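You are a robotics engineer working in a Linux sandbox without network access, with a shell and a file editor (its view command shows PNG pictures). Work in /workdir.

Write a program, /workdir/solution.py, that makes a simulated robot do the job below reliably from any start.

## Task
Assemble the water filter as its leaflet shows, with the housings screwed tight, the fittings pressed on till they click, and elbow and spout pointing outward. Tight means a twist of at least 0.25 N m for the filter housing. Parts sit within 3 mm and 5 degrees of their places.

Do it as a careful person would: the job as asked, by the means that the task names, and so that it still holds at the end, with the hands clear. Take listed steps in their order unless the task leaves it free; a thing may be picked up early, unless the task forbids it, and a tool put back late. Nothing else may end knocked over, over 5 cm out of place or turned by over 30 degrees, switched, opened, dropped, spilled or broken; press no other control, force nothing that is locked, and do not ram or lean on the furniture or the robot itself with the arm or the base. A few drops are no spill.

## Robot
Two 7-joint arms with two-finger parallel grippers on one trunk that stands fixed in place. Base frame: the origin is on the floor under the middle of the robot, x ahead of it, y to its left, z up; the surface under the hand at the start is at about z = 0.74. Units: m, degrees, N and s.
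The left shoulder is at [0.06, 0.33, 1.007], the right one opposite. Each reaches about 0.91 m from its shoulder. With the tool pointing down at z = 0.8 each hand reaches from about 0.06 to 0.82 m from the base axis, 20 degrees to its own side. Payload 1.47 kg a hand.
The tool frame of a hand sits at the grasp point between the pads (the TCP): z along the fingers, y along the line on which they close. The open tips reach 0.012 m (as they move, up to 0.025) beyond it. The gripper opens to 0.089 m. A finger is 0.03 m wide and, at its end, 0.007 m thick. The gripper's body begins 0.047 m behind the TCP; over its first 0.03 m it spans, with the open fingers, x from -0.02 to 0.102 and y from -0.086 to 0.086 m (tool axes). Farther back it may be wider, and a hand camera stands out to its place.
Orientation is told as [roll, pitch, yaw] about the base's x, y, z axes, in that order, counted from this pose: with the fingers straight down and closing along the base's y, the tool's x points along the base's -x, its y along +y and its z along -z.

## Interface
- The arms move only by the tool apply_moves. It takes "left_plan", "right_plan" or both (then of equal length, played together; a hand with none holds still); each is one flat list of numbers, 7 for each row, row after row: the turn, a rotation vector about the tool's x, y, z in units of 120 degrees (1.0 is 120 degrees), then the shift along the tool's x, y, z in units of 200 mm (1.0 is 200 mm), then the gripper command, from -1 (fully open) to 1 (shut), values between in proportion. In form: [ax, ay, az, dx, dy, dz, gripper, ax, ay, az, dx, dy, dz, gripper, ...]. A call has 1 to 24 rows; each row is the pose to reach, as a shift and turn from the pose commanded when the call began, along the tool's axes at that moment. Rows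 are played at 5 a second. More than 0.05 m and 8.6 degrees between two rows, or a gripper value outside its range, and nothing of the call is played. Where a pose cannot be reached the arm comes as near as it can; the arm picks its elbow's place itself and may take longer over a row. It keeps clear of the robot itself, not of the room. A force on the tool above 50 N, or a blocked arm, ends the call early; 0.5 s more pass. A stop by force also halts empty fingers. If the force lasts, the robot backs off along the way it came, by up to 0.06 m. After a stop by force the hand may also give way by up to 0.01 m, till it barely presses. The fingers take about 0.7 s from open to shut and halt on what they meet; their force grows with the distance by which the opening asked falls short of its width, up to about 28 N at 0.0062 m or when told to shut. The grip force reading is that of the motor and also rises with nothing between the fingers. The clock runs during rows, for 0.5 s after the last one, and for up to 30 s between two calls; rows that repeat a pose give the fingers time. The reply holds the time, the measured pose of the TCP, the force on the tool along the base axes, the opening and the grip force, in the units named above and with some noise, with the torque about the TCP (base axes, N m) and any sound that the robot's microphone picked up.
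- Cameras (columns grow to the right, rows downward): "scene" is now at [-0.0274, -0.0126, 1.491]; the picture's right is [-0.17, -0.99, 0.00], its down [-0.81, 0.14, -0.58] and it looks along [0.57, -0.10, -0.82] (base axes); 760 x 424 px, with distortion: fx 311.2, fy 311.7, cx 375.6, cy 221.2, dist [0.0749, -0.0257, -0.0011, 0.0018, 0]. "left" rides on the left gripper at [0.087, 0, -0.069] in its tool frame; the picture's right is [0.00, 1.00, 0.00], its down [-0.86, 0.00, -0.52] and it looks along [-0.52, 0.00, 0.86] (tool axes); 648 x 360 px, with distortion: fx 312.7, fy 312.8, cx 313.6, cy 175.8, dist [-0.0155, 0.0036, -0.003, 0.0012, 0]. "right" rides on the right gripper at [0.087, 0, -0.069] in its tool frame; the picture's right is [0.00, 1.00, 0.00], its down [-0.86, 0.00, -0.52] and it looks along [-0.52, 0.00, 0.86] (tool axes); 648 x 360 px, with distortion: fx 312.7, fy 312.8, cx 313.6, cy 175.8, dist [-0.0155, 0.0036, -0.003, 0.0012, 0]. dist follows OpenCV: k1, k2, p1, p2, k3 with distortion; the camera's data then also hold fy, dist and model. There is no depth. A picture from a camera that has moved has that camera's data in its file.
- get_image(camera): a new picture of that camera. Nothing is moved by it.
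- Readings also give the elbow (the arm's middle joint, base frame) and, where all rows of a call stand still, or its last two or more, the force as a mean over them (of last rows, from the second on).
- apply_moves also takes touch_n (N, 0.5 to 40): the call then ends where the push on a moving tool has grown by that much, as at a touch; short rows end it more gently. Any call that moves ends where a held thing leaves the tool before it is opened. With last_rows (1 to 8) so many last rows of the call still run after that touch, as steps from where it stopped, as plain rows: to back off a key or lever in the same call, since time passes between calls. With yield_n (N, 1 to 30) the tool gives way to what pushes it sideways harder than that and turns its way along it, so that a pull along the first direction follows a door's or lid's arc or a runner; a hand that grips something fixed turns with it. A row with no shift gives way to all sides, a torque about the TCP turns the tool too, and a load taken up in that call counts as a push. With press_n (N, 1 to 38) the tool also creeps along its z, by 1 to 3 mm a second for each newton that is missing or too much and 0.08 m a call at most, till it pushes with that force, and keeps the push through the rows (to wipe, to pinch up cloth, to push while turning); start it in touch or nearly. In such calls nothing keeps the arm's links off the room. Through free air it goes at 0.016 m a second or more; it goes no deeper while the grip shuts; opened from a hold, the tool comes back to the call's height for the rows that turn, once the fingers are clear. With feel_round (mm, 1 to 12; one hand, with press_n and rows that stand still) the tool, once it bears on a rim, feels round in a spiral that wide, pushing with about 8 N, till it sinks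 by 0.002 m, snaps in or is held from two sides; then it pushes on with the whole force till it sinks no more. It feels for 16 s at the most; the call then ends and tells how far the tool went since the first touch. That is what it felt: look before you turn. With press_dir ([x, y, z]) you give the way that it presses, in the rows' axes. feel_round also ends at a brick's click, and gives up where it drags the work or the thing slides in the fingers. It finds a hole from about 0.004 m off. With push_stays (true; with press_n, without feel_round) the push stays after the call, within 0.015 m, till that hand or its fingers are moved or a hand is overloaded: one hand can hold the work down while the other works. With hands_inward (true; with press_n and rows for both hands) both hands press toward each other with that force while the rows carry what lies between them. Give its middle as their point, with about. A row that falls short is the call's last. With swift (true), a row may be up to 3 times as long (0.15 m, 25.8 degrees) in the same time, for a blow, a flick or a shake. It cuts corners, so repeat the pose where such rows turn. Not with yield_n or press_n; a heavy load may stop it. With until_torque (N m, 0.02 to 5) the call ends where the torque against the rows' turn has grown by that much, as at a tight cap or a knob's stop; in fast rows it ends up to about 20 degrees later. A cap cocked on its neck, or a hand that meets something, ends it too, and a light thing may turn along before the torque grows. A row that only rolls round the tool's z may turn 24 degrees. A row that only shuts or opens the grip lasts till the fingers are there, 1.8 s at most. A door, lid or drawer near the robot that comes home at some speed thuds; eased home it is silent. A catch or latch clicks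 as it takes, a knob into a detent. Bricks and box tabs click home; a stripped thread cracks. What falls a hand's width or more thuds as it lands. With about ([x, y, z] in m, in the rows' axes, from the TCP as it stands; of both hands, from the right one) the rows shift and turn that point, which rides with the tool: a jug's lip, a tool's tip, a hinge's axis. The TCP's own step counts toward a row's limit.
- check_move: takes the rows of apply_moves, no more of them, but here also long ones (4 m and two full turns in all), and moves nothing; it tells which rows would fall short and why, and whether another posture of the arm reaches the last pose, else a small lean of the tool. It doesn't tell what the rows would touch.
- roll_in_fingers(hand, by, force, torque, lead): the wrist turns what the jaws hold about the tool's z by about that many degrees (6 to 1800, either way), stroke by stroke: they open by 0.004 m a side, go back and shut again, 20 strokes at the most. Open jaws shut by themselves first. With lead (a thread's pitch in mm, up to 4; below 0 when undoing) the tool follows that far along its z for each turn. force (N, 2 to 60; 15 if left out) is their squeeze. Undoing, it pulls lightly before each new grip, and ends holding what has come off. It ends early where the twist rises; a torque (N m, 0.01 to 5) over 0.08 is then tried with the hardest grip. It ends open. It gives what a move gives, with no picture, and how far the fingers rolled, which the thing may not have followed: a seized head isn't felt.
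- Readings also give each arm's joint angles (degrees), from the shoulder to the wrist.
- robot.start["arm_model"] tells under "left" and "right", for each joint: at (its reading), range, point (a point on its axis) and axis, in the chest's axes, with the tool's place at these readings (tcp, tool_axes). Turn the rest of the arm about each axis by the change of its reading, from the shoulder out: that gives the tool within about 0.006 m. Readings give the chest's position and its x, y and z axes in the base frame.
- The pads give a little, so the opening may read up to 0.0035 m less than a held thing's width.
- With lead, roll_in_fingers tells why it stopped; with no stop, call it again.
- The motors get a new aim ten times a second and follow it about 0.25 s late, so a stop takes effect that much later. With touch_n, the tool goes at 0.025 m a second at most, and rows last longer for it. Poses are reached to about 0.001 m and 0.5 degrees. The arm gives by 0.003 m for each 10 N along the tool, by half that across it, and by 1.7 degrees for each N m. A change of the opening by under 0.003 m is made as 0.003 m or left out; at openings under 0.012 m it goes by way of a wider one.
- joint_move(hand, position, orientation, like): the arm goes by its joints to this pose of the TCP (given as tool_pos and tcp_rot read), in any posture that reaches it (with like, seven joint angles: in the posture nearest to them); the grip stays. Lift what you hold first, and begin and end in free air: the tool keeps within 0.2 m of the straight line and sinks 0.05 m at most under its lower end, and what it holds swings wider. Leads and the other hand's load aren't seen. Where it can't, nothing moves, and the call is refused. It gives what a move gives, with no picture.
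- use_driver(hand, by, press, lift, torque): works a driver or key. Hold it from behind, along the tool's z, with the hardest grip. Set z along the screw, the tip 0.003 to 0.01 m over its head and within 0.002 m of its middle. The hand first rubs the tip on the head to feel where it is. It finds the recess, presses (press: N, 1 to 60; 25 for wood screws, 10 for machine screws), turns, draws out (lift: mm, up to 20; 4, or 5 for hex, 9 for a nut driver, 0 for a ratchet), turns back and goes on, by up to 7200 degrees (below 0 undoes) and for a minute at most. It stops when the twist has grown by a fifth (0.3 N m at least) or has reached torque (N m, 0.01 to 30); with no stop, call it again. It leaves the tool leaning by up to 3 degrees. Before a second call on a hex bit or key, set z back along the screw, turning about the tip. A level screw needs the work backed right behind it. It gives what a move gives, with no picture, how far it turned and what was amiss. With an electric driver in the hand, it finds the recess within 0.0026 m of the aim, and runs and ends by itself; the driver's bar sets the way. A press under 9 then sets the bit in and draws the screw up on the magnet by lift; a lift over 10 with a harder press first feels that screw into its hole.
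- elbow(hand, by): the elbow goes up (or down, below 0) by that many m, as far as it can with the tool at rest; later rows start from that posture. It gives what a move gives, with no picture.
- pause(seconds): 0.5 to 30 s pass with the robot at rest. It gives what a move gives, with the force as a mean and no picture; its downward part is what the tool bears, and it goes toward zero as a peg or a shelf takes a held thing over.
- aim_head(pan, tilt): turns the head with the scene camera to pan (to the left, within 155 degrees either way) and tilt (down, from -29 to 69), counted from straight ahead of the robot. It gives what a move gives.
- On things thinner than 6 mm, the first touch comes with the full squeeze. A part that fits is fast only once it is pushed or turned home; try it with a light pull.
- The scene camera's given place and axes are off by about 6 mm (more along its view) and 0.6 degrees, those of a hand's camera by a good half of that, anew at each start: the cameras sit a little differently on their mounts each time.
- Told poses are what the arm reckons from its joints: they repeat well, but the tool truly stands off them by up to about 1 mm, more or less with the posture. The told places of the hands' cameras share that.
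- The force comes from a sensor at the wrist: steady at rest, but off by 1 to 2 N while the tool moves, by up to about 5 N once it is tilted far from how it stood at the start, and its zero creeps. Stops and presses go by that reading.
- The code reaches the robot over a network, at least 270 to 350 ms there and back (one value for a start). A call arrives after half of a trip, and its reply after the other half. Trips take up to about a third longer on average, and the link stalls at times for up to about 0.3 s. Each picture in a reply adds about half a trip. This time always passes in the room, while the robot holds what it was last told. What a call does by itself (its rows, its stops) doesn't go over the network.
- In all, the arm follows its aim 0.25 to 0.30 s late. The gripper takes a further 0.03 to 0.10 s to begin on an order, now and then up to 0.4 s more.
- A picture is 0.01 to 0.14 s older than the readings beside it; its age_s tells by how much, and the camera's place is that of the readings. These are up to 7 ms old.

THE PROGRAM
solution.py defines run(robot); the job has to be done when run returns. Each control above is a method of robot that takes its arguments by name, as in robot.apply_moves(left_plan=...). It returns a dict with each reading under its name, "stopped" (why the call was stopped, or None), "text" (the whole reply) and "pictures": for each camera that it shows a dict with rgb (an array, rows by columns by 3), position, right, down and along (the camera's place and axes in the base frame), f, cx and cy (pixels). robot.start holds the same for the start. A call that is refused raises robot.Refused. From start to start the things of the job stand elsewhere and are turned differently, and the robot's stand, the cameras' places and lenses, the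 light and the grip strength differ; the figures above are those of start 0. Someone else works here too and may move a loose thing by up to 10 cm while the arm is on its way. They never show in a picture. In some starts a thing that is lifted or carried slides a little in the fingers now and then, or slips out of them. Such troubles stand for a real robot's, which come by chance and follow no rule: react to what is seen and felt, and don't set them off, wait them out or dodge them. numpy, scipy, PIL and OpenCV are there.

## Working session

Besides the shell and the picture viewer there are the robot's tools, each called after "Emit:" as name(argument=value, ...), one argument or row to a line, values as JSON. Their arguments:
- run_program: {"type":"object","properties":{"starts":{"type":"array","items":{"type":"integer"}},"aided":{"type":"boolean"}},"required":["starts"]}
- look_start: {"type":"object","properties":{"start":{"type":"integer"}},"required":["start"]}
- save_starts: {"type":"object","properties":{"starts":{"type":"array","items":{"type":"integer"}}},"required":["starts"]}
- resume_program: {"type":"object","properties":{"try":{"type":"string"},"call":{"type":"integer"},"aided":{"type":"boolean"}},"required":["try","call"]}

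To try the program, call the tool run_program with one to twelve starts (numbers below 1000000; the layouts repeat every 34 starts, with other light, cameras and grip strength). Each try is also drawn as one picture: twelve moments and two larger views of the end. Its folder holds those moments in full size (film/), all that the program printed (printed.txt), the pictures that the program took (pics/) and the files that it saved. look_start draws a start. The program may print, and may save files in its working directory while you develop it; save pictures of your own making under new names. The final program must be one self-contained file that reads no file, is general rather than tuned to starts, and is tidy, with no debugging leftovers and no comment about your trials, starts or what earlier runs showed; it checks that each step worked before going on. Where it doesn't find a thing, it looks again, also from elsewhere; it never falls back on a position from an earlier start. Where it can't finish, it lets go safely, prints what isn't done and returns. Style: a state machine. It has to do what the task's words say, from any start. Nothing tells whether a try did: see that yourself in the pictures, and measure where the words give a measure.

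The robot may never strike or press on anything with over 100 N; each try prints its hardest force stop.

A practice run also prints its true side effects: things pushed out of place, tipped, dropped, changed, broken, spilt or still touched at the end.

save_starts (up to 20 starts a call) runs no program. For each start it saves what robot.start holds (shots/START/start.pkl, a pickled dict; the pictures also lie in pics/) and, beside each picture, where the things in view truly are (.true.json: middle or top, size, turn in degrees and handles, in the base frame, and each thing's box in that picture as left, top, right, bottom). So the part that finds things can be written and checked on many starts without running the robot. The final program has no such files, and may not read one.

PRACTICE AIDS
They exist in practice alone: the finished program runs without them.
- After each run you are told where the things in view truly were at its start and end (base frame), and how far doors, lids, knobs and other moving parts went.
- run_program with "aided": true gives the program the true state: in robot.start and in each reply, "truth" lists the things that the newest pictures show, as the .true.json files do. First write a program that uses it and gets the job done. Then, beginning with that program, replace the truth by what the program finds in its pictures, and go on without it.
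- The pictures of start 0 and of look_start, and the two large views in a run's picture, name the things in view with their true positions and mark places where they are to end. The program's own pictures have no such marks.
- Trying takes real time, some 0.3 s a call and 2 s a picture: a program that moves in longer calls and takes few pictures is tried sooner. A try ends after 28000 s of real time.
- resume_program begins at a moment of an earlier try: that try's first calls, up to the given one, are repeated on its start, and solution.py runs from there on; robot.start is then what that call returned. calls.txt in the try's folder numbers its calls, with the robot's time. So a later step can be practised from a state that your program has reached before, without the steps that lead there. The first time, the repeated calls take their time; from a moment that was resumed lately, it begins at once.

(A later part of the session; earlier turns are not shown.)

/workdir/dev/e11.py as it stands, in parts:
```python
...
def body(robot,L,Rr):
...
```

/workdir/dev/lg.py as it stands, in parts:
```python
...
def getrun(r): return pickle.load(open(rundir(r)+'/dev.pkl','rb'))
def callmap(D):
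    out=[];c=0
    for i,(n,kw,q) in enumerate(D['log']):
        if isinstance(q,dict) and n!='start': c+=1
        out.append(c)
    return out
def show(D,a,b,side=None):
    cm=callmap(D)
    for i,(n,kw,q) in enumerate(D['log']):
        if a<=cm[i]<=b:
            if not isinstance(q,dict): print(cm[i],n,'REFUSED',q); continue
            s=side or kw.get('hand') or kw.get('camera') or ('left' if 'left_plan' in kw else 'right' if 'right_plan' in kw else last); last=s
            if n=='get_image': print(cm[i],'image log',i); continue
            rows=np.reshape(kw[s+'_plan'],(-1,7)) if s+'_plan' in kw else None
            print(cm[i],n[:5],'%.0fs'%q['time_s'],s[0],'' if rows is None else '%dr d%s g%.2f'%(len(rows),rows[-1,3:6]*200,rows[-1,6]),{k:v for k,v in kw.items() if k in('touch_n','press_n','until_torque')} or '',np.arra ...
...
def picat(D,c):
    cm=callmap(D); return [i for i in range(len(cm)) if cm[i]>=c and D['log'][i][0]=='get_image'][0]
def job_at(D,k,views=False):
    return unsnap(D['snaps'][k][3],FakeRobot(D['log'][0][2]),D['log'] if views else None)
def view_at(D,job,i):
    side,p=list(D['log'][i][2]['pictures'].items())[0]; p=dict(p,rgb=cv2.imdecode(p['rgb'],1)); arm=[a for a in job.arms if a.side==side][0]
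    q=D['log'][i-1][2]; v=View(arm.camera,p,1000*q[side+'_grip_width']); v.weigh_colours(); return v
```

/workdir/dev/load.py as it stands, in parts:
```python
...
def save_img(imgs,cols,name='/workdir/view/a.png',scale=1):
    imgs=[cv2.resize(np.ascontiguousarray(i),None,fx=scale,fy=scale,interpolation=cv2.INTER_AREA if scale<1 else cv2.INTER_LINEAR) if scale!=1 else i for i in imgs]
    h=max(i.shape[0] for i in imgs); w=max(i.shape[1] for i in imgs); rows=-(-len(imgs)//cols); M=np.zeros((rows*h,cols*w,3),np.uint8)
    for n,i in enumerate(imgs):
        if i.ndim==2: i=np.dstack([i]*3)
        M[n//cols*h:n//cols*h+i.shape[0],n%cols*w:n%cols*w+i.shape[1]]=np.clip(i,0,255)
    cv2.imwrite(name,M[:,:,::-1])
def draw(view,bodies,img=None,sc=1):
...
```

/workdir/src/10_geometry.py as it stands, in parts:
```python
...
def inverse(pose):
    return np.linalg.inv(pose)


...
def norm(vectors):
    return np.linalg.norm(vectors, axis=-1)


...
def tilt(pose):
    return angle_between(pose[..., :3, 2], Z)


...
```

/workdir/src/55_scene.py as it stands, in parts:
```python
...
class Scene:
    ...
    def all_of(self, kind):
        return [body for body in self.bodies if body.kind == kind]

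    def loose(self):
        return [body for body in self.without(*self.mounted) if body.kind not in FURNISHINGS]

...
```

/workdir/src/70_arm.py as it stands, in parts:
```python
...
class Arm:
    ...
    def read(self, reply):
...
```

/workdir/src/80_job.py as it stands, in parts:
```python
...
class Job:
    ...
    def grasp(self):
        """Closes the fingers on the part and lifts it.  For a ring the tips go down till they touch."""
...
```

```bash
cd /workdir && cat > /tmp/a.py <<'E'
exec(open('/workdir/dev/lg.py').read())
ims=[]
for r,k,i in (('023_start71',202,714),('023_start69',193,693),('023_start77',162,594)):
    D=getrun(r); job=job_at(D,k); v=view_at(D,job,i); arm=job.task.arm; b=job.task.body
    b.pose=v.tool@job.in_hand
    print(r, inverse(job.task.plan.grasp.tool)[:3,3], job.in_hand[:3,3], job.task.plan.grasp.tool[:3,3])
    ims+= [cv2.resize(v.rgb,None,fx=2,fy=2,interpolation=cv2.INTER_CUBIC)[0:720,324:972], draw(v,[b,job.scene.base],sc=2)[0:720,324:972]]
    print([t for t in D['truth'] if 'spout' in t['name']])
save_img(ims[::2]+ims[1::2],3,scale=0.9)
D=getrun('023_start71'); show(D,696,734)
E
python /tmp/a.py | cut -c1-200
```

```text
023_start71 [  3.    0.  142.7] [  4.3   0.2 142.2] [  3.    0.  142.7]
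[]
023_start69 [-32.1   0.  124.3] [-25.9   0.4 127.7] [ -1.2   0.  128.4]
[]
023_start77 [ -3.    0.  142.7] [ -3.7  -0.1 142.9] [  3.    0.  142.7]
[{'name': 'filter spout', 'centre': [0.574, -0.137, 0.865], 'size': [0.088, 0.02, 0.178], 'yaw': -83.0, 'tilt': 0, 'foot_top_z': [0.776, 0.954]}]
696 image log 698
697 apply 1508s r 1r d[-0.6 -1.1  0.1] g0.28  [ 489.  -363.6  950.9] [ 0.1  0.  88.1] F [-1.2  0.4 -0.4] w31.9 gf0 
698 apply 1512s r 16r d[ 0.5 -0.5 60.2] g0.28 {'touch_n': 5} [ 489.5 -363.9  889.8] [-0.3  0.4 88.1] F [-1.2  0.1  0.1] w31.9 gf0 
699 apply 1514s r 1r d[0. 0. 0.] g1.00  [ 489.3 -363.9  890.1] [-0.1  0.4 88.1] F [-1.8  0.1  0.4] w12.0 gf27 
700 apply 1517s r 13r d[  0.3  -0.1 -45. ] g1.00 {'touch_n': 20} [ 489.2 -364.2  935.3] [-0.4  0.5 88.1] F [-0.8  0.3 -1. ] w12.0 gf28 
701 joint 1520s r   [ 438.9 -158.5 1060.2] [ -0.4   0.2 129.6] F [-1.4  0.6 -0.9] w12.0 gf28 
702 joint 1522s r   [ 382.8  100.6 1135.9] [  0.   -0.1 171. ] F [-1.2  0.6 -1. ] w12.0 gf28 
703 joint 1525s r   [383.4 101.5 957.3] [  0.   -0.1 170.9] F [-1.   0.5 -1.1] w12.0 gf28 
704 pause 1526s r   [383.3 101.5 957.1] [  0.   -0.1 170.9] F [-1.   0.4 -1.2] w12.0 gf28 
705 image log 707
706 apply 1528s r 1r d[-0.2  0.3  2.5] g1.00  [382.3 100.7 954.3] [  0.   -0.1 171. ] F [-1.1  0.4 -1.2] w12.0 gf27 
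707 pause 1530s r   [382.9 101.2 954.1] [  0.   -0.1 171. ] F [-0.9  0.5 -0.9] w12.0 gf28 
708 image log 710
709 apply 1532s r 1r d[-0.  -0.2 -0.6] g1.00  [383.1 101.3 954.9] [ -0.4  -0.7 170.9] F [-1.1  0.4 -1. ] w12.0 gf28 
710 apply 1534s r 8r d[ 0.   0.1 18.2] g1.00 {'touch_n': 5} [382.5 101.6 936.3] [ -0.2  -0.8 170.9] F [-1.   0.3 -0.7] w12.0 gf28 
711 pause 1535s r   [382.7 101.7 936.8] [ -0.2  -0.7 170.9] F [-0.9  0.2 -0.6] w12.0 gf28 
712 image log 714
713 apply 1537s r 1r d[-0.3  0.4  0.6] g1.00  [382.7 101.7 936.7] [ -0.2  -0.7 170.9] F [-0.9  0.3 -0.6] w12.0 gf28 
714 pause 1539s r   [382.7 101.7 936.7] [ -0.2  -0.7 170.9] F [-1.   0.2 -0.6] w12.0 gf28 
715 apply 1540s r 15r d[ 0.   0.5 23.5] g1.00 {'touch_n': 4} [382.1 100.9 933.9] [ -0.2  -0.7 170.9] F [-1.2  0.3  0.2] w12.0 gf28 , as far along as the tool got
716 apply 1550s r 4r d[-0.  0.  0.] g1.00 {'press_n': 10} [381.3 105.3 922.5] [  1.3  -1.7 171.1] F [-1.2 -0.2  0.5] w12.0 gf28 d pose is now the measured one
717 pause 1552s r   [381.3 105.2 922.5] [  1.3  -1.7 171.1] F [-1.1  0.1  0. ] w12.0 gf28 
718 apply 1554s r 3r d[  1.6   4.1 -34.8] g1.00  [383.2 101.2 956.5] [  0.1  -0.2 171.1] F [-1.1  0.3 -1. ] w12.0 gf28 
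719 joint 1555s r   [382.2 101.4 956.6] [  0.1  -0.1 171.1] F [-0.9  0.5 -0.9] w12.0 gf28 
720 pause 1556s r   [382.4 101.4 956.7] [  0.1  -0.1 171.1] F [-1.   0.5 -0.9] w12.0 gf28 
721 image log 723
722 apply 1558s r 1r d[ 0.3 -0.   2.2] g1.00  [382.5 101.6 953.8] [ -0.5  -0.8 170.7] F [-1.3  0.5 -0.9] w12.0 gf28 
723 apply 1560s r 7r d[ 0.4  0.3 17.3] g1.00 {'touch_n': 5} [382.8 101.8 936.6] [ -0.3  -0.2 170.9] F [-1.3  0.2 -1. ] w12.0 gf28 
724 pause 1562s r   [382.9 101.7 936.8] [ -0.3  -0.2 170.9] F [-1.2  0.2 -1.1] w12.0 gf28 
725 image log 727
726 apply 1564s r 1r d[0.1 0.6 1. ] g1.00  [383.2 100.6 936.4] [ -0.2  -0.7 170.9] F [-1.2  0.4 -1.3] w12.0 gf28 
727 pause 1565s r   [383.1 100.7 936. ] [ -0.2  -0.7 170.9] F [-1.2  0.4 -1.3] w12.0 gf28 
728 apply 1567s r 15r d[ 0.  -0.3 23.2] g1.00 {'touch_n': 4} [383.4 100.7 934. ] [ -0.2  -0.7 170.9] F [-1.6  0.   0.1] w12.0 gf28 , as far along as the tool got
729 apply 1582s r 4r d[0. 0. 0.] g1.00 {'press_n': 10} [384.4  97.8 921.7] [ -1.7   0.  171.1] F [-1.4  1.3  3.1] w12.0 gf28 d pose is now the measured one
730 pause 1584s r   [384.3  97.8 921.7] [ -1.7   0.1 171.1] F [-1.3  0.8  2.8] w12.0 gf28 
731 apply 1586s r 3r d[ -2.6  -4.3 -34.8] g1.00  [382.1 101.  955.6] [ -0.2  -0.3 171. ] F [-1.   0.4 -1.1] w12.0 gf28 
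732 apply 1589s r 24r d[  0.6   0.4 117.6] g1.00 {'touch_n': 4} [382.7 100.9 933.3] [ -0.2  -0.2 171. ] F [-1.3  0.3  1. ] w12.0 gf28 , as far along as the tool got
733 apply 1591s r 1r d[-0.  0.  0.] g0.53  [382.6 100.9 933.3] [ -0.2  -0.2 171. ] F [-0.9  0.8 -0.3] w20.7 gf0 
734 apply 1592s r 5r d[ -0.   0. -60.] g0.53  [382.3 100.8 993.6] [ -0.3  -0.2 171. ] F [-1.4  0.  -0.6] w20.7 gf0 
```

View /workdir/view/a.png

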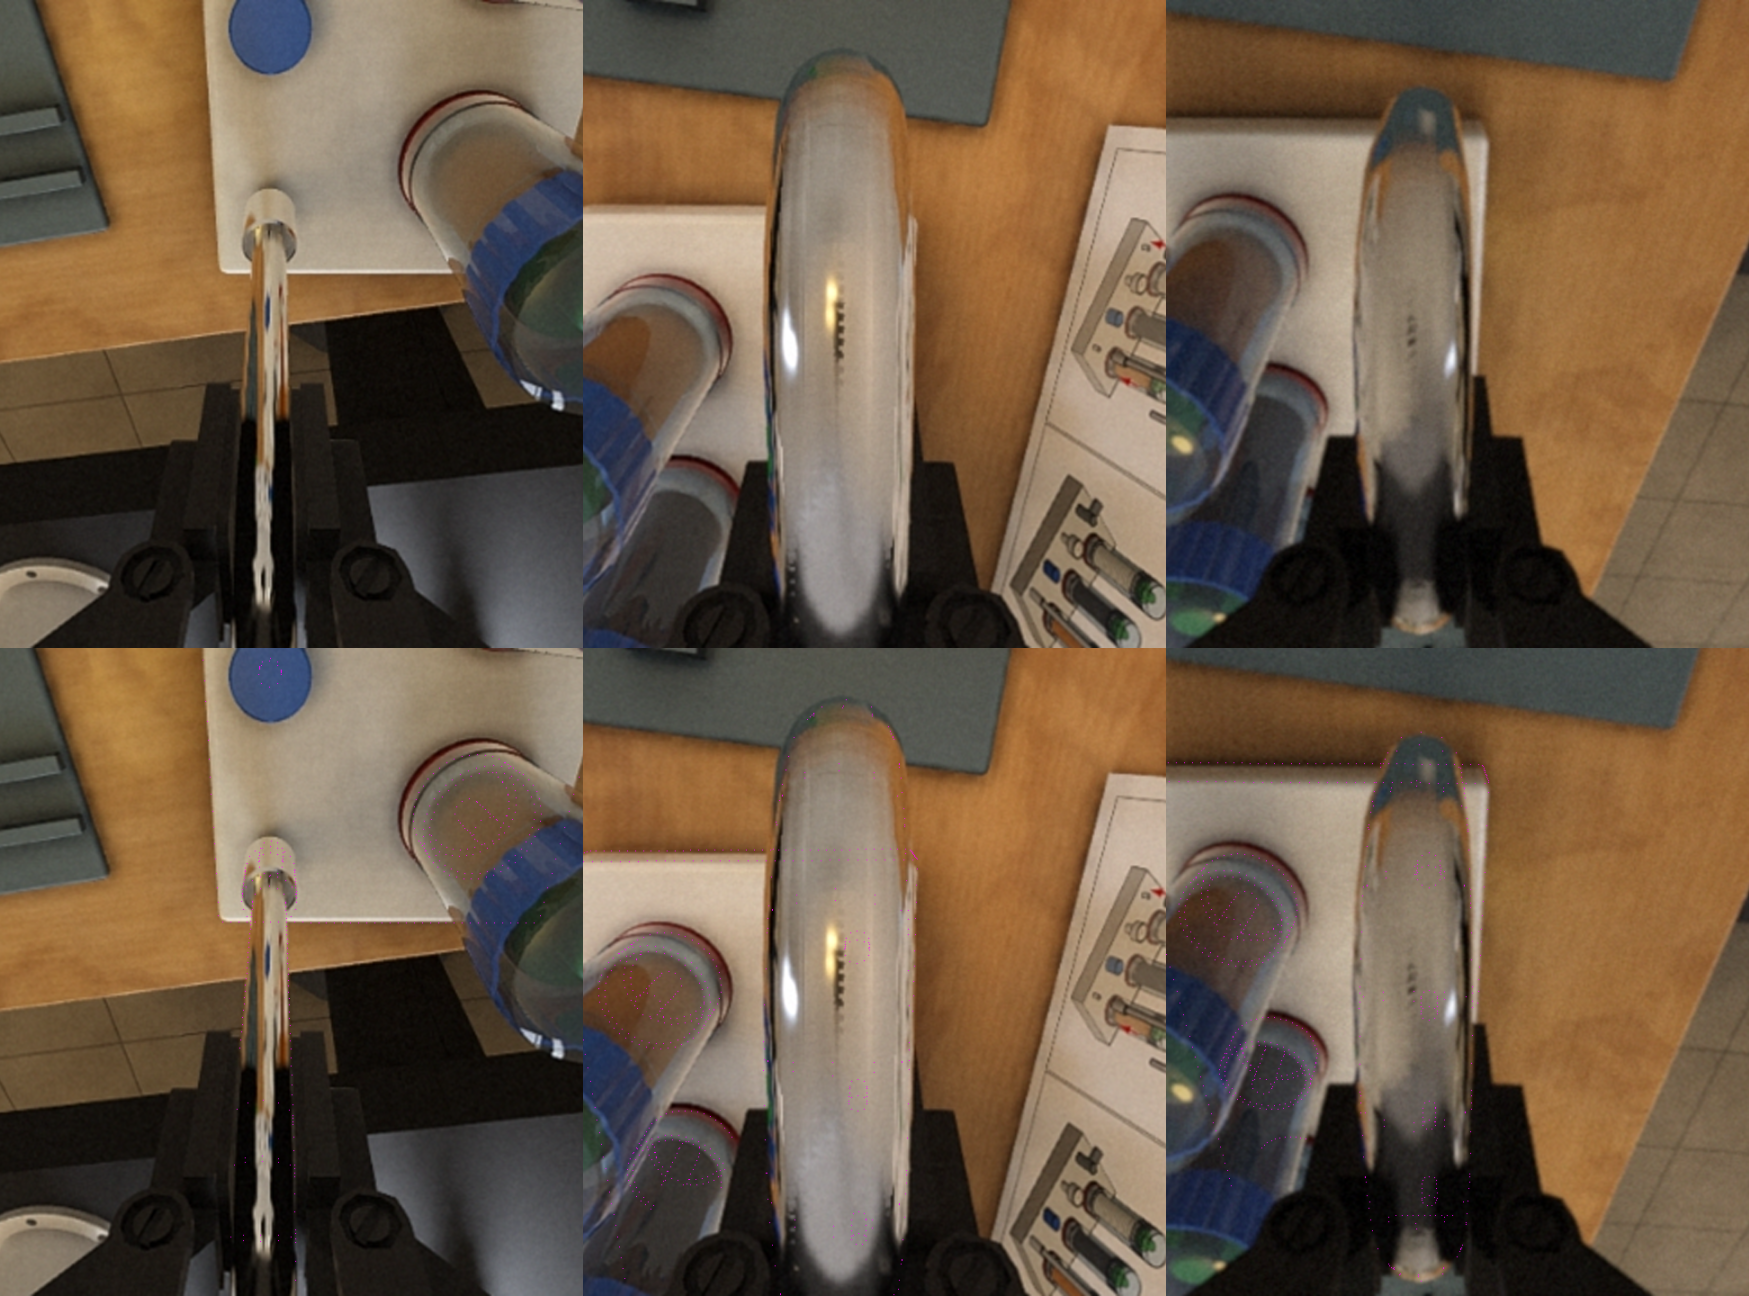

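```bash
cd /workdir && sed -n 186,300p runs/023_start74/trace.txt | grep -v -E "until_torque|stroke|tighten|\{\}" | cut -c1-190; echo ...; sed -n '405,416p;440,450p;474,500p' runs/023_start74/trace.txt | cut -c1-190
```

```text
   490 s call 265 snap 76 decide 
     cpu 7 s
== right housing step 10 cost 5.8 lean 9/75 w56 at [ 763.3 -375.1  774.4] tilt 84
   490 s call 265 snap 77 reach 
     route room 35 2
     confirm housing True sup 0.57 match 0.84 [ 0.3 -0.4  0.7] [ 0.2  0.6 -0. ] truth-est [-3.6 -0.5 -1. ] tilt 84/83
   504 s call 270 snap 78 grasp 
   516 s call 274 snap 79 carry  w 55.9
     route room 35 2
   521 s call 276 snap 80 align 
     held sup 0.67 0.79 SLID [ 1.8  0.5 -1.9] [-0.1  2.8  0.4] truth-est [ 3.3 -1.9  3.7] tilt 1/3 log 278
     base not in view
     held sup 0.81 0.81  [-0.2 -0.1 -0.2] [ 0.   0.1 -0. ] truth-est [ 3.5 -1.7  4.1] tilt 1/0 log 281
     base not in view
     held sup 0.81 0.82  [-0.  -0.3 -0.3] [ 0.   0.3 -0.1] truth-est [ 3.  -2.1  3.9] tilt 2/0 log 286
     base sup 0.95 [-0.9  0.6  0.3] [0.12, 0.13, -0.25] truth-est [-0.1 -0.5  0. ] tilt 0/0
   538 s call 288 snap 81 insert 
     ! 289 apply_moves {'touch_n': 4} ['stopped in row 15 (right hand): the force on the tool changed by as much as was asked']
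   542 s call 289 snap 82 release height 3.1 F [ 0.4 -0.2  1.5] w 55.9
   545 s call 291 snap 83 check 
     base sup 0.93 [-0.4  0.2  0.2] [0.1, 0.15, 0.18] truth-est [-0.1 -0.3  0. ] tilt 0/0
     confirm housing True sup 0.79 match 0.64 [3.3 0.  3.1] [ 1.  3. -0.] truth-est [ 3.6 -2.5  2.9] tilt 2/3
While in 'check': the housing is not seen where it was put
   547 s call 293 snap 84 recover 
   550 s call 294 snap 85 decide 
   550 s call 294 snap 86 hunt missing ['housing']
     route room 35 2
     find housing True [666.8   8.1 848.3] sup 0.47 match 0.69 truth-est [ 0.2 -1.1  6.7] tilt 2/3
   570 s call 305 snap 87 decide 
== left housing step 10 cost 1.5 lean 14/15 w56 at [666.8   8.1 848.3] tilt 3
   570 s call 305 snap 88 reach 
     confirm housing True sup 0.66 match 0.45 [-0.2 -0.1  0.9] [-2.   0.8  0.4] truth-est [ 0.4 -1.   5.7] tilt 2/1
   581 s call 309 snap 89 grasp 
   592 s call 313 snap 90 carry  w 55.9
   594 s call 314 snap 91 align 
     held sup 0.65 0.76 SLID [ 1.6  0.8 -3.8] [-0.  -0.2 -0.1] truth-est [ 0.1 -0.   1.3] tilt 1/0 log 316
     base sup 0.67 [ 0.  -0.3 -0.2] [0.06, -0.08, 0.15] truth-est [-0.1  0.1  0. ] tilt 0/0
     held sup 0.77 0.72  [ 0.1  0.2 -0.2] [-0.2  0.2 -0.1] truth-est [-0.3  1.3  1.8] tilt 1/0 log 319
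     base sup 0.68 [ 0.   0.1 -0.3] [0.03, -0.11, -0.05] truth-est [-0.2 -0.   0. ] tilt 0/0
     held sup 0.75 0.73  [ 0.1  0.1 -0.2] [ 0.   0.3 -0. ] truth-est [-0.3  0.4  2.1] tilt 1/0 log 324
     base sup 0.67 [-0.7 -0.6 -0.1] [0.03, -0.13, -0.02] truth-est [0.5 0.5 0. ] tilt 0/0
   612 s call 326 snap 92 insert 
     ! 327 apply_moves {'touch_n': 4} ['stopped in row 15 (left hand): the force on the tool changed by as much as was asked']
   616 s call 327 snap 93 release height -1.7 F [-0.3 -0.4  0.6] w 55.9
   619 s call 329 snap 94 check 
     base sup 0.70 [ 0.2  0.4 -0.1] [0.0, -0.13, 0.1] truth-est [0.3 0.2 0. ] tilt 0/0
     confirm housing True sup 0.77 match 0.43 [-0.5 -0.  -1. ] [ 0.4 -0.1  0. ] truth-est [ 0.8 -0.   1. ] tilt 0/0
   620 s call 331 snap 95 decide 
   620 s call 331 snap 96 straddle 
     base sup 0.58 [ 0.1 -0.1  0.1] [0.0, 0.11, 0.08] truth-est [0.3 0.4 0. ] tilt 0/0
   731 s call 370 snap 105 withdraw turned 1091
     base sup 0.63 [0.2 0.4 0.1] [-0.04, 0.16, 0.1] truth-est [ 0.1 -0.   0. ] tilt 0/0
   735 s call 374 snap 106 decide 
== right housing step 11 cost 8.0 lean 20/75 w52 at [ 618.6 -243.1  775.6] tilt 88
   735 s call 374 snap 107 reach 
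     route room 35 2
     confirm housing True sup 0.57 match 0.87 [1.8 1.3 0.7] [ 1.5 -0.1 -1.3] truth-est [-1.5 -3.2 -0.4] tilt 90/90
While in 'reach': things near the housing are not where they were
   749 s call 380 snap 108 recover 
   752 s call 381 snap 109 decide 
     cpu 10 s
== right housing ASIDE [480.  -10.1 740. ] tilt 0 cost 10.2 lean 21/75 w52 at [ 620.5 -241.8  776.4] tilt 90
   752 s call 381 snap 110 reach 
     confirm housing True sup 0.67 match 0.87 [-0.4 -0.9  1.2] [-0.2  0.   0.3] truth-est [-1.  -2.3 -1.6] tilt 90/89
   765 s call 384 snap 111 grasp 
   776 s call 388 snap 112 carry  w 54.8
     route room 35 None
     route room 20 None
     route room 8 None
While in 'carry': the right arm has no free way
   776 s call 388 snap 113 recover 
   781 s call 390 snap 114 decide 
   781 s call 390 snap 115 replan 
== right housing ASIDE [480.  -10.1 740. ] tilt 0 cost 4.0 lean -/75 w52 at [ 620.  -242.7  777.6] tilt 89
   781 s call 390 snap 116 carry  w 54.8
     route room 35 2
   786 s call 392 snap 117 align 
     held sup 0.72 0.74  [-0.2 -0.1  0.7] [ 0.  -0.7  0. ] truth-est [ 0.3 -1.8  1.6] tilt 0/1 log 394
   790 s call 396 snap 118 insert 
     ! 398 apply_moves {'touch_n': 4} ['stopped in row 2 (right hand): the force on the tool changed by as much as was asked']
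   795 s call 398 snap 119 release height -2.1 F [ 0.2 -0.3  1.7] w 54.8
   799 s call 400 snap 120 check 
     confirm housing True sup 0.55 match 0.70 [-0.5  1.7  0. ] [0. 0. 0.] truth-est [ 1.5 -3.7  0. ] tilt 0/0
   801 s call 402 snap 121 decide 
== right housing step 11 cost 1.3 lean 15/15 w56 at [479.5  -8.3 802. ] tilt 0
   801 s call 402 snap 122 reach 
     route room 35 2
     confirm housing True sup 0.55 match 0.51 [ 2. -4.  0.] [0.  0.  0.1] truth-est [-0.4  0.2  0. ] tilt 0/0
While in 'reach': things near the housing are not where they were
   808 s call 407 snap 123 recover 
   811 s call 408 snap 124 decide 
== right housing step 11 cost 1.2 lean 15/15 w56 at [481.4 -12.2 802. ] tilt 0
   811 s call 408 snap 125 reach 
     confirm housing True sup 0.62 match 0.46 [0.2 0.2 0. ] [-0.  0.  0.] truth-est [-0.7  0.1  0. ] tilt 0/0
   814 s call 411 snap 126 grasp 
...
     base sup 0.57 [-0.8  0.5 -1.2] [0.14, 0.01, 0.21] truth-est [ 0.  -0.8  0. ] tilt 0/0
  1220 s call 578 snap 172 decide 
== right knob step 13 cost 2.5 lean 0/0 w28 at [ 439.5 -269.9  751.9] tilt 0
  1220 s call 578 snap 173 reach 
     confirm knob True sup 0.75 match 0.74 [ 0.3 -0.2  0. ] [ 0.   0.  -0.1] truth-est [-0.7  0.1  0.1] tilt 0/0
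While in 'reach': things near the knob are not where they were
  1229 s call 583 snap 174 recover 
  1232 s call 584 snap 175 decide 
  1232 s call 584 snap 176 hunt missing ['elbow']
     find elbow True [ 445.  -153.1  749. ] sup 0.25 match 0.35 truth-est [-0.   0.1  0. ] tilt 90/90
  1244 s call 593 snap 177 decide 
== right knob step 13 cost 2.4 lean 0/0 w28 at [ 439.7 -270.1  751.9] tilt 0
  1299 s call 623 snap 186 decide 
== right gauge step 12 cost 1.4 lean 0/0 w34 at [ 696.7 -228.1  765.1] tilt 0
  1299 s call 623 snap 187 reach 
     route room 35 3
     confirm gauge False sup 0.07 match -0.73 [0. 0. 0.] [-0.  0. -0.] truth-est [-12.7  25.1  -0.1] tilt 0/0
While in 'reach': things near the gauge are not where they were
  1308 s call 629 snap 188 recover 
  1311 s call 630 snap 189 decide 
  1311 s call 630 snap 190 hunt missing ['gauge']
     route room 35 2
     find gauge True [ 684.4 -202.5  765.1] sup 0.83 match 0.63 truth-est [-0.4 -0.5 -0.1] tilt 0/0
  1375 s call 668 snap 200 decide 
     cpu 7 s
== right spout step 15 cost 1.1 lean 0/0 w12 at [ 600.7 -335.2  836.2] tilt 0
  1375 s call 668 snap 201 reach 
     route room 35 2
     confirm spout False sup 0.07 match -0.04 [0. 0. 0.] [0. 0. 0.] 
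While in 'reach': things near the spout are not where they were
  1391 s call 673 snap 202 recover 
  1394 s call 674 snap 203 decide 
  1394 s call 674 snap 204 hunt missing ['spout']
     find spout False [ 730 -306  782  633 -406  777  554 -418  752  695 -320  751  433 -246  747] sup 0.18 match 0.37 
  1406 s call 683 snap 205 decide 
  1406 s call 683 snap 206 hunt missing ['spout']
     find spout False [ 573 -401  781  485 -244  776  695 -316  753  567 -176  774  695 -316  754] sup 0.14 match 0.53 
     cpu 10 s
  1428 s call 692 snap 207 decide 
  1428 s call 692 snap 208 hunt missing ['spout']
     find spout False [ 639 -362  756  567 -420  748  695 -320  754  704 -304  771  695 -315  753] sup 0.16 match 0.59 
     cpu 9 s
  1454 s call 701 snap 209 decide 
  1454 s call 701 snap 210 hunt missing ['spout']
     find spout False [ 645 -361  746  635 -363  756  695 -315  753] sup 0.22 match 0.66 
     cpu 10 s
  1475 s call 710 snap 211 decide 
  1475 s call 710 snap 212 hunt missing ['spout']
     route room 35 2
     find spout False [ 644 -363  750  692 -331  758  486 -257  770  694 -309  753  691 -350  754] sup 0.12 match 0.42 
```

View /workdir/runs/023_start74/film.png

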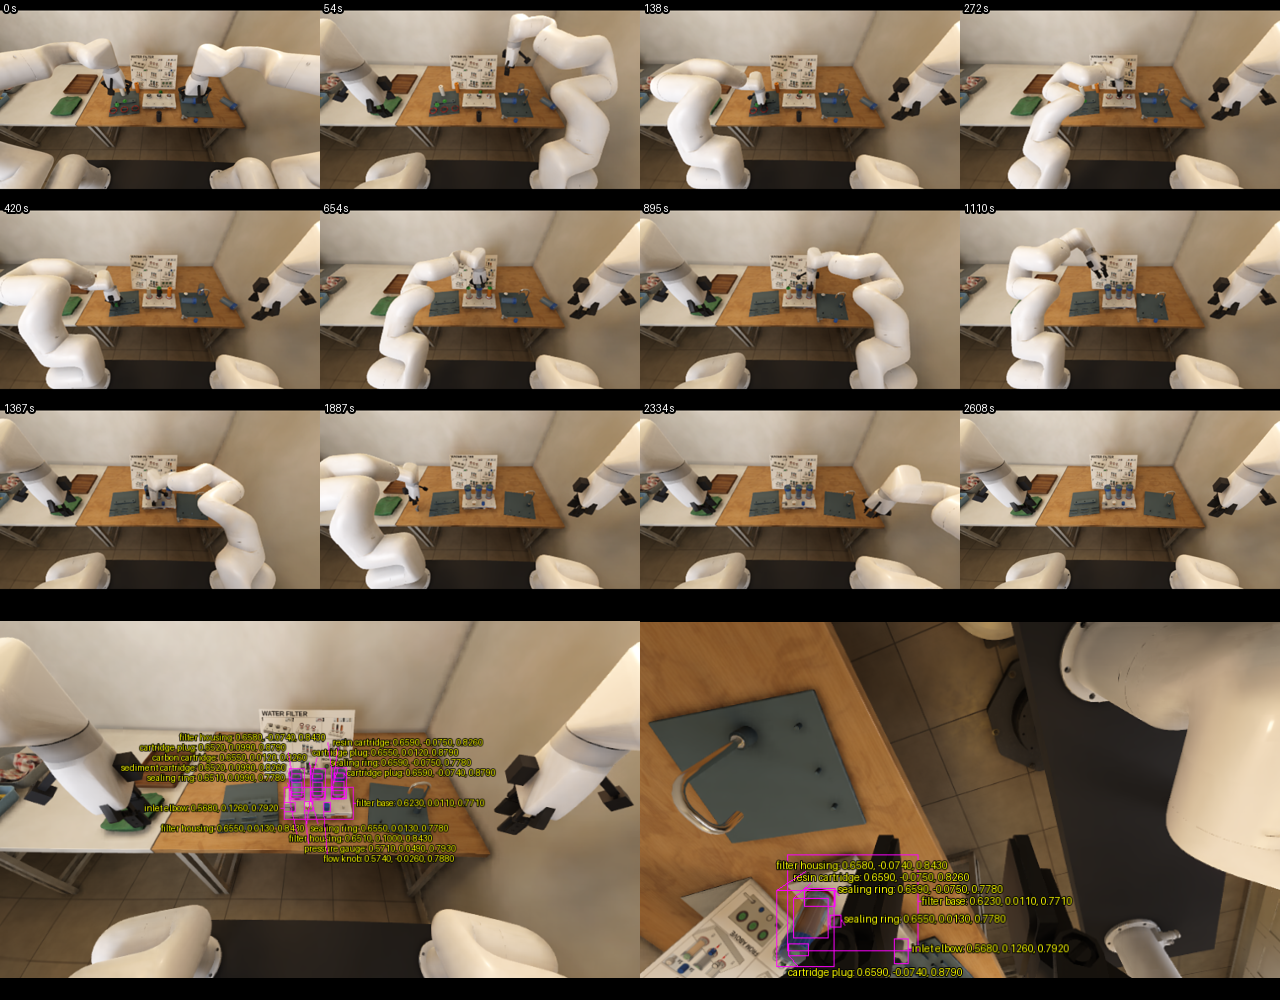

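```bash
cd /workdir && cat > /tmp/a.py <<'E'
exec(open('/workdir/dev/lg.py').read())
D=getrun('023_start74'); cm=callmap(D); last={}
for i,(n,kw,q) in enumerate(D['log']):
    if isinstance(q,dict) and q.get('truth') and n=='get_image':
        for t in q['truth']:
            if t['name'] in('pressure gauge','inlet elbow','filter spout','flow knob'):
                c=np.array(t['centre'])*1000
                if t['name'] in last and norm(c-last[t['name']][0])>2 and cm[i]<640: print(t['name'],last[t['name']],'->',c,cm[i])
                last[t['name']]=(c,cm[i])
show(D,266,277); show(D,381,394)
E
python /tmp/a.py | cut -c1-170
```

```text
inlet elbow (array([ 463., -188.,  751.]), 384) -> [ 445. -153.  749.] 394
pressure gauge (array([ 696., -229.,  765.]), 384) -> [ 684. -203.  765.] 394
flow knob (array([ 439., -270.,  752.]), 596) -> [575. -26. 825.] 604
flow knob (array([575., -26., 826.]), 607) -> [575. -26. 808.] 611
flow knob (array([575., -26., 808.]), 611) -> [574. -26. 788.] 623
266 apply 499s r 1r d[0. 0. 0.] g-0.71  [650.8  91.2 970.9] [  -0.5   15.3 -149.5] F [-0.6 -0.4 -0.3] w75.6 gf0 
267 joint 502s r   [ 726.6 -130.8  936.2] [  -0.4   12.1 -173.9] F [-0.8 -0.4 -0.2] w75.6 gf0 
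268 joint 503s r   [ 711.8 -357.3  853.9] [ -0.3   9.1 161.6] F [-0.2 -1.   0.4] w75.6 gf0 
269 pause 504s r   [ 711.3 -357.   853. ] [ -0.2   9.1 161.7] F [-0.9 -0.4 -0.2] w75.6 gf0 
270 image log 270
271 apply 507s r 1r d[ 2.2  1.  -1.4] g-0.71  [ 713.3 -359.7  855.2] [  0.2   8.2 161.3] F [-0.7 -0.6  0. ] w75.6 gf0 
272 apply 511s r 16r d[-0.8 -1.1 60.4] g-0.71 {'touch_n': 5} [ 720.6 -361.6  795.3] [  0.2   8.2 161.3] F [-0.8 -0.4  0.1] w75.6 gf0 
273 apply 513s r 1r d[-0.  0.  0.] g1.00  [ 720.7 -360.8  795.3] [  0.2   8.2 161.3] F [-1.1 -0.4  0. ] w55.9 gf28 
274 apply 516s r 13r d[  6.4   0.2 -44.5] g1.00 {'touch_n': 20} [ 720.7 -360.6  840.4] [  0.2   8.1 161.2] F [-0.7 -0.6 -0.9] w55.9 gf28 
275 joint 519s r   [ 690.6 -189.7 1068.1] [  30.7  -21.1 -118.1] F [-0.7 -1.5 -1.1] w55.9 gf28 
276 joint 521s r   [ 647.5   16.7 1020.7] [  0.5 -75.1 -30.1] F [-0.5 -1.9 -2.6] w55.9 gf28 
277 pause 522s r   [ 647.3   16.6 1020.9] [  0.8 -75.1 -30.4] F [-0.6 -1.4 -2.2] w55.9 gf28 Traceback (most recent call last):
  File "/tmp/a.py", line 10, in <module>
    show(D,266,277); show(D,381,394)
                     ~~~~^^^^^^^^^^^
  File "<string>", line 21, in show
UnboundLocalError: cannot access local variable 'last' where it is not associated with a value
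```

```bash
cd /workdir && sed -i 's/^def show(D,a,b,side=None):/def show(D,a,b,side=None):\n    last="right"/' dev/lg.py && cat > /tmp/a.py <<'E'
exec(open('/workdir/dev/lg.py').read())
D=getrun('023_start74')
show(D,384,393)
job=job_at(D,111); print([ (b.kind,b.centre,round(tilt(b.pose))) for b in job.scene.bodies if norm(b.centre-job.task.body.centre)<200]); print(job.task.plan.grasp.tool, job.task.plan.pick.tool)
v=view_at(D,job,picat(D,384)); v2=view_at(D,job,picat(D,378))
save_img([draw(x,job.scene.all_of('spout board')+job.scene.loose()) for x in (v,v2)],2)
E
python /tmp/a.py | cut -c1-900
```

```text
384 image log 384
385 apply 767s r 1r d[ 0.7  1.3 -1.1] g-0.62  [ 638.1 -238.5  844.4] [ 15.5 -13.9  82.4] F [-1.   0.3 -0.2] w71.6 gf0 
386 apply 771s r 16r d[-0.8 -0.  59.6] g-0.62 {'touch_n': 5} [ 624.3 -221.3  789.1] [ 15.5 -14.   83. ] F [-1.1  0.   0. ] w71.6 gf0 
387 apply 773s r 1r d[ 0. -0.  0.] g1.00  [ 624.3 -221.5  789.3] [ 15.6 -14.   83. ] F [-1.   0.1 -0.1] w54.8 gf27 
388 apply 776s r 13r d[-10.9  11.7 -42.1] g1.00 {'touch_n': 20} [ 623.9 -221.1  833.9] [ 15.6 -14.   83. ] F [-1.3 -0.1 -0.9] w54.8 gf28 
389 pause 779s r   [ 623.9 -221.1  833.8] [ 15.6 -14.   83. ] F [-1.2 -0.1 -0.8] w54.8 gf28 
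390 apply 781s r 3r d[ -3.   21.3 -25.5] g1.00  [ 608.8 -224.   863.8] [ 15.6 -14.1  83. ] F [-1.1 -0.4 -2. ] w54.8 gf28 
391 joint 784s r   [ 511.8 -129.   857.7] [ 26.3  29.7 110.5] F [-0.9 -1.2 -0.5] w54.8 gf28 
392 joint 786s r   [474.5  -0.5 826.6] [  0.1  75.  120. ] F [-0.7 -1.9 -2.2] w54.8 gf28 
393 pause 787s r   [474.2  -0.2 827.5] [  0.3  74.9 120.2] F [-0.4 -2.2 -2. ] w54.8 gf28 
[('spout board', array([ 610.6, -294.1,  757. ]), 0), ('ring', array([661.1, -77.6, 778.7]), 0), ('plug', array([661.1, -77.5, 879. ]), 0), ('resin', array([661.1, -77.6, 826. ]), 0), ('spout', array([ 600.7, -335.2,  836.2]), 0), ('housing', array([ 620. , -242.7,  777.6]), 89), ('knob', array([ 439.5, -269.9,  751.9]), 0), ('gauge', array([ 696.7, -228.1,  765.1]), 0), ('elbow', array([ 463.3, -187.6,  751.8]), 69)]
[[-0.3  0.  -1.  11.7]
 [ 0.   1.   0.   0. ]
 [ 1.   0.  -0.3 41.1]
 [ 0.   0.   0.   1. ]] [[  -0.1   -1.    -0.2  624.3]
 [  -1.     0.1    0.3 -221.9]
 [  -0.2    0.3   -0.9  788.8]
 [   0.     0.     0.     1. ]]
```

View /workdir/view/a.png

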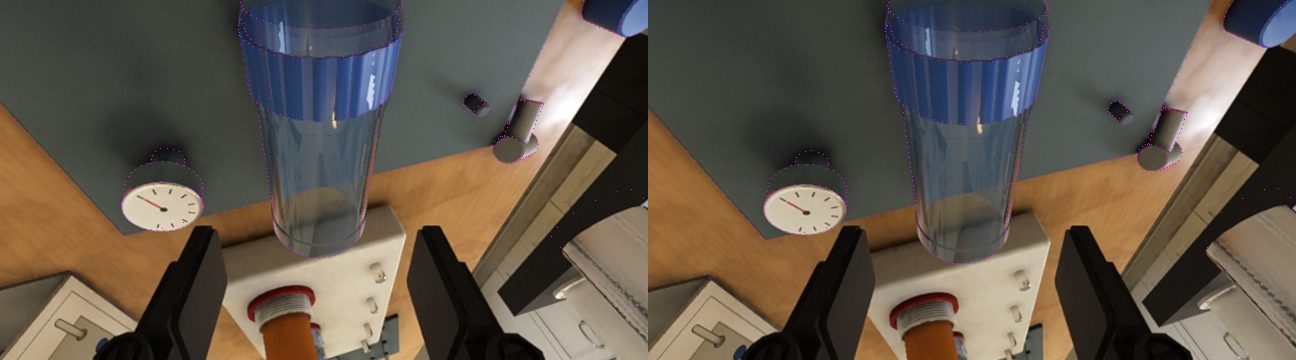

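```bash
cd /workdir && f() { echo "--- $1"; sed -n "$2" runs/023_start$1/trace.txt | grep -v -E "until_torque|stroke|tighten|\{\} |decide|recover|cpu|route" | cut -c1-175; }; f 75 244,305p; f 78 300,345p; f 69 200,242p
```

```text
--- 75
     confirm housing True sup 0.64 match 0.64 [0.2 2.4 1.5] [-0.7 -0.3 -0.6] truth-est [ 0.9 -3.1  0.9] tilt 90/89
   708 s call 357 snap 97 grasp 
   720 s call 361 snap 98 carry  w 56.0
   726 s call 363 snap 99 align 
     held sup 0.66 0.72  [ 0.3 -0.1 -0.6] [-0.1  0.6 -0.1] truth-est [0.6 0.4 2.8] tilt 1/0 log 365
     base sup 0.82 [-0.4 -1.6 -1.5] [-0.04, -0.13, -0.62] truth-est [1.  1.8 0. ] tilt 0/0
     held sup 0.65 0.75 SLID [-5.6 -0.1  1.5] [-0.1 -0.4 -0.2] truth-est [-0.3  1.6  8.8] tilt 2/1 log 368
     base sup 0.89 [ 0.1  0.7 -2. ] [0.13, -0.03, -0.02] truth-est [0.9 1.3 0. ] tilt 0/0
     held sup 0.73 0.73  [-0.1  0.1  0.1] [ 0.1 -0.   0.1] truth-est [0.3 0.9 8.6] tilt 1/0 log 371
     base sup 0.79 [-0.1 -0.1 -1.4] [-0.05, -0.05, -0.18] truth-est [0.9 1.6 0. ] tilt 0/0
     held sup 0.80 0.76  [-0.3  0.  -0.1] [ 0.  -0.1  0. ] truth-est [0.6 1.1 9. ] tilt 1/0 log 376
     base sup 0.67 [ 0.1 -0.2 -1.8] [0.11, -0.06, 0.22] truth-est [1. 2. 0.] tilt 0/0
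   748 s call 378 snap 100 insert 
     ! 380 apply_moves {'touch_n': 4} ['stopped in row 5 (right hand): the force on the tool changed by as much as was asked']
While in 'insert': the housing stops -7 mm over its place
   759 s call 382 snap 103 replan 
== right housing step 10 cost 2.6 lean -/60 w52 at [521.4 -60.1 868. ] tilt 0
   759 s call 382 snap 104 carry  w 56.0
   760 s call 383 snap 105 align 
     held sup 0.76 0.77  [-0.5 -0.  -0.1] [-0.   0.1 -0. ] truth-est [0.  1.3 9.3] tilt 0/0 log 385
     base sup 0.82 [-5.2 -2.4 -1.2] [0.12, -0.13, -0.82] truth-est [0.8 1.6 0. ] tilt 0/0
     held sup 0.74 0.75  [-0.2 -0.  -0.4] [-0.  0. -0.] truth-est [-0.   1.8  9.4] tilt 0/0 log 388
     base sup 0.76 [-0.3 -0.1 -1.3] [-0.0, -0.09, 0.01] truth-est [1.1 1.8 0. ] tilt 0/0
     held sup 0.72 0.78  [ 1.   0.3 -0.4] [0.1 0.1 0.2] truth-est [0.2 1.5 7.9] tilt 1/0 log 393
     base sup 0.64 [ 0.2  0.3 -1.7] [0.04, -0.1, 0.13] truth-est [0.9 1.7 0. ] tilt 0/0
   779 s call 395 snap 106 insert 
     ! 397 apply_moves {'touch_n': 4} ['stopped in row 4 (right hand): the force on the tool changed by as much as was asked']
While in 'insert': the housing stops -6 mm over its place
   789 s call 399 snap 109 replan 
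== right housing ASIDE [ 655.  -339.9  748. ] tilt 0 cost 2.6 lean -/60 w52 at [516.8 -63.5 869.1] tilt 0
   789 s call 399 snap 110 carry  w 56.0
   794 s call 401 snap 111 align 
     held sup 0.71 0.84 SLID [ 5.5 -0.  -1.8] [0. 1. 0.] truth-est [ 0.4 -0.3  3.1] tilt 0/1 log 403
     held sup 0.82 0.80  [-0.2  0.   0.1] [ 0. -0.  0.] truth-est [0.1 0.  3.5] tilt 1/0 log 406
   803 s call 408 snap 112 insert 
     ! 410 apply_moves {'touch_n': 4} ['stopped in row 2 (right hand): the force on the tool changed by as much as was asked']
   808 s call 410 snap 113 release height -2.8 F [ 0.6 -0.1  0.9] w 56.0
   811 s call 412 snap 114 check 
     confirm housing True sup 0.57 match 0.74 [-0.4 -4.5  0. ] [-0. -0.  0.] truth-est [0.4 2.5 0. ] tilt 0/0
While in 'check': the housing is not seen where it was put
   816 s call 415 snap 117 hunt missing ['housing']
     find housing True [ 654.1 -342.   807.6] sup 0.46 match 0.75 truth-est [0.9 0.  2.4] tilt 0/1
== right housing step 10 cost 0.9 lean 1/0 w56 at [ 654.1 -342.   807.6] tilt 1
   830 s call 424 snap 119 reach 
     confirm housing True sup 0.68 match 0.81 [ 0.3 -0.7  0.7] [-0.5 -0.3  0. ] truth-est [0.5 0.7 1.7] tilt 0/1
   840 s call 429 snap 120 grasp 
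   853 s call 433 snap 121 carry  w 56.0
   856 s call 435 snap 122 align 
     held sup 0.62 0.67  [ 0.2  0.2 -0.2] [-0.1 -0.1 -0. ] truth-est [-0.5  1.4  1.9] tilt 1/0 log 437
--- 78
   892 s call 435 snap 121 reach 
     confirm housing True sup 0.51 match 0.77 [1.5 1.3 0.4] [0.6 0.4 1. ] truth-est [-1.1  1.7 -0.2] tilt 90/89
   904 s call 441 snap 122 grasp 
   916 s call 445 snap 123 carry  w 55.1
   921 s call 447 snap 124 align 
     held sup 0.55 0.69 SLID [-2.4  0.2 -1.2] [ 0.2  1.  -0.4] truth-est [0.5 2.5 0.3] tilt 0/1 log 450
     base sup 0.55 [-3.  -0.7 -1.4] [0.01, 0.41, -1.59] truth-est [1.9 2.8 0. ] tilt 0/0
     held sup 0.69 0.76 SLID [0.2 0.3 0.1] [-0.2  2.1  0.4] truth-est [0.8 2.2 0.7] tilt 2/2 log 453
     base sup 0.58 [-0.4  3.6 -2.3] [-0.11, 0.78, -0.46] truth-est [2.2 1.8 0. ] tilt 0/0
     held sup 0.77 0.81  [-0.2  0.  -0.3] [-0.1  0.1  0.1] truth-est [0.8 2.2 1.1] tilt 3/1 log 456
     base sup 0.57 [ 0.8  1.5 -1.2] [0.27, 0.24, -1.08] truth-est [0.9 2.9 0. ] tilt 0/0
     ! 457 apply_moves {'touch_n': 5} ['stopped in row 9 (right hand): the force on the tool changed by as much as was asked']
While in 'align': the housing met something over its seat
   937 s call 459 snap 127 replan 
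== right housing step 11 cost 2.9 lean -/63 w52 at [441.2 -38.2 971.9] tilt 1
   937 s call 459 snap 128 carry  w 54.8
   939 s call 460 snap 129 align 
     held sup 0.77 0.71  [-0.3 -0.2 -0.4] [-0.  -0.2  0. ] truth-est [0.7 2.6 0.8] tilt 2/0 log 463
     base sup 0.56 [ 0.1  1.4 -1.4] [0.32, 0.2, -0.14] truth-est [0.8 2.9 0. ] tilt 0/0
     ! 464 apply_moves {'touch_n': 5} ['stopped in row 9 (right hand): the force on the tool changed by as much as was asked']
While in 'align': the housing met something over its seat
   949 s call 466 snap 132 replan 
== right housing ASIDE [ 655.  -442.   775.9] tilt 90 cost 1.2 lean -/27 w52 at [441.3 -40.6 974.2] tilt 0
   949 s call 466 snap 133 carry  w 54.8
   955 s call 468 snap 134 align 
     held sup 0.79 0.72  [ 0.  -0.3 -0.3] [-0.1 -0.2  0.1] truth-est [ 1.1 -0.6 -1.6] tilt 88/90 log 471
   960 s call 472 snap 135 insert 
     ! 473 apply_moves {'touch_n': 4} ['stopped in row 13 (right hand): the force on the tool changed by as much as was asked']
   963 s call 473 snap 136 release height 3.3 F [-0.2  0.   1.2] w 54.8
   966 s call 475 snap 137 check 
     confirm housing True sup 0.45 match 0.84 [-6.2 -1.6  0.2] [ 0.1 -0.   0.9] truth-est [ 1.2  2.6 -0.1] tilt 90/90
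While in 'check': the housing is not seen where it was put
   971 s call 478 snap 140 hunt missing ['housing']
     find housing True [ 647.8 -381.4  776.6] sup 0.31 match 0.50 truth-est [ 2.2  2.4 -0.6] tilt 90/90
== right housing step 11 cost 3.7 lean 45/45 w56 at [ 647.8 -381.4  776.6] tilt 90
   984 s call 487 snap 142 reach 
--- 69
     base sup 0.58 [-0.3  0.  -0.1] [0.05, 0.06, -0.02] truth-est [-0.4 -1.3  0. ] tilt 0/0
     confirm plug True sup 0.66 match 0.60 [ 0.5 -1.  -0.5] [-0.1 -2.2  0. ] truth-est [-0.4 -0.1  0.5] tilt 0/2
== right housing step 10 cost 5.5 lean 28/60 w52 at [ 641.2 -350.3  774.1] tilt 88
   589 s call 305 snap 84 reach 
     confirm housing True sup 0.62 match 0.78 [-2.9  1.8  1.6] [-0.2  0.2 -2.8] truth-est [2.7 1.4 0.2] tilt 90/89
While in 'reach': things near the housing are not where they were
== right housing step 10 cost 5.7 lean 29/60 w52 at [ 638.3 -348.4  775.8] tilt 89
   607 s call 312 snap 87 reach 
     confirm housing True sup 0.65 match 0.76 [-1.2 -1.1  0.8] [-1.2  1.6  0.7] truth-est [ 3.9  2.5 -0.6] tilt 90/91
   611 s call 315 snap 88 grasp 
   623 s call 319 snap 89 carry  w 55.9
     ! REFUSED joint_move it found no way there; nothing moved
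   639 s call 323 snap 90 align 
     held sup 0.00 0.00 0.35 0.49 0.48 0.00 0.52 0.39 SLID [-30.9  -0.6 -21.7] [-0.1 42.7 -0. ] truth-est [34.9  3.5 18.4] tilt 0/43 log 326
     base sup 0.50 [-1.6 -0.7 -1.2] [-0.08, 0.23, -0.1] truth-est [ 1.3 -0.5  0. ] tilt 0/0
While in 'align': the housing has shifted in the fingers
   645 s call 327 snap 93 replan 
== right housing ASIDE [435.   60.1 740. ] tilt 0 cost 0.4 lean -/17 w52 at [547.1 -53.5 959.6] tilt 43
   645 s call 327 snap 94 carry  w 55.9
     ! REFUSED joint_move it found no way there; nothing moved
   657 s call 330 snap 95 align 
     held sup 0.35 0.40 0.00 0.00 0.38 0.39 0.25 0.21  NONE log 334
   662 s call 334 snap 96 insert 
     ! 335 apply_moves {'touch_n': 4} ['stopped in row 10 (right hand): the force on the tool changed by as much as was asked']
   664 s call 335 snap 97 release height 12.5 F [ 0.3 -0.4  1. ] w 55.9
   668 s call 337 snap 98 check 
     confirm housing False sup 0.22 match -0.84 [0. 0. 0.] [-0. -0.  0.] truth-est [-43.  59. -34.] tilt 90/0
While in 'check': the housing is not seen where it was put
   672 s call 340 snap 101 hunt missing ['housing']
     find housing True [392.8 118.2 770. ] sup 0.35 match 0.40 truth-est [-0.8  0.8 -2. ] tilt 90/90
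== left housing step 11 cost 6.5 lean 33/60 w56 at [392.8 118.2 770. ] tilt 90
   690 s call 350 snap 103 reach 
```

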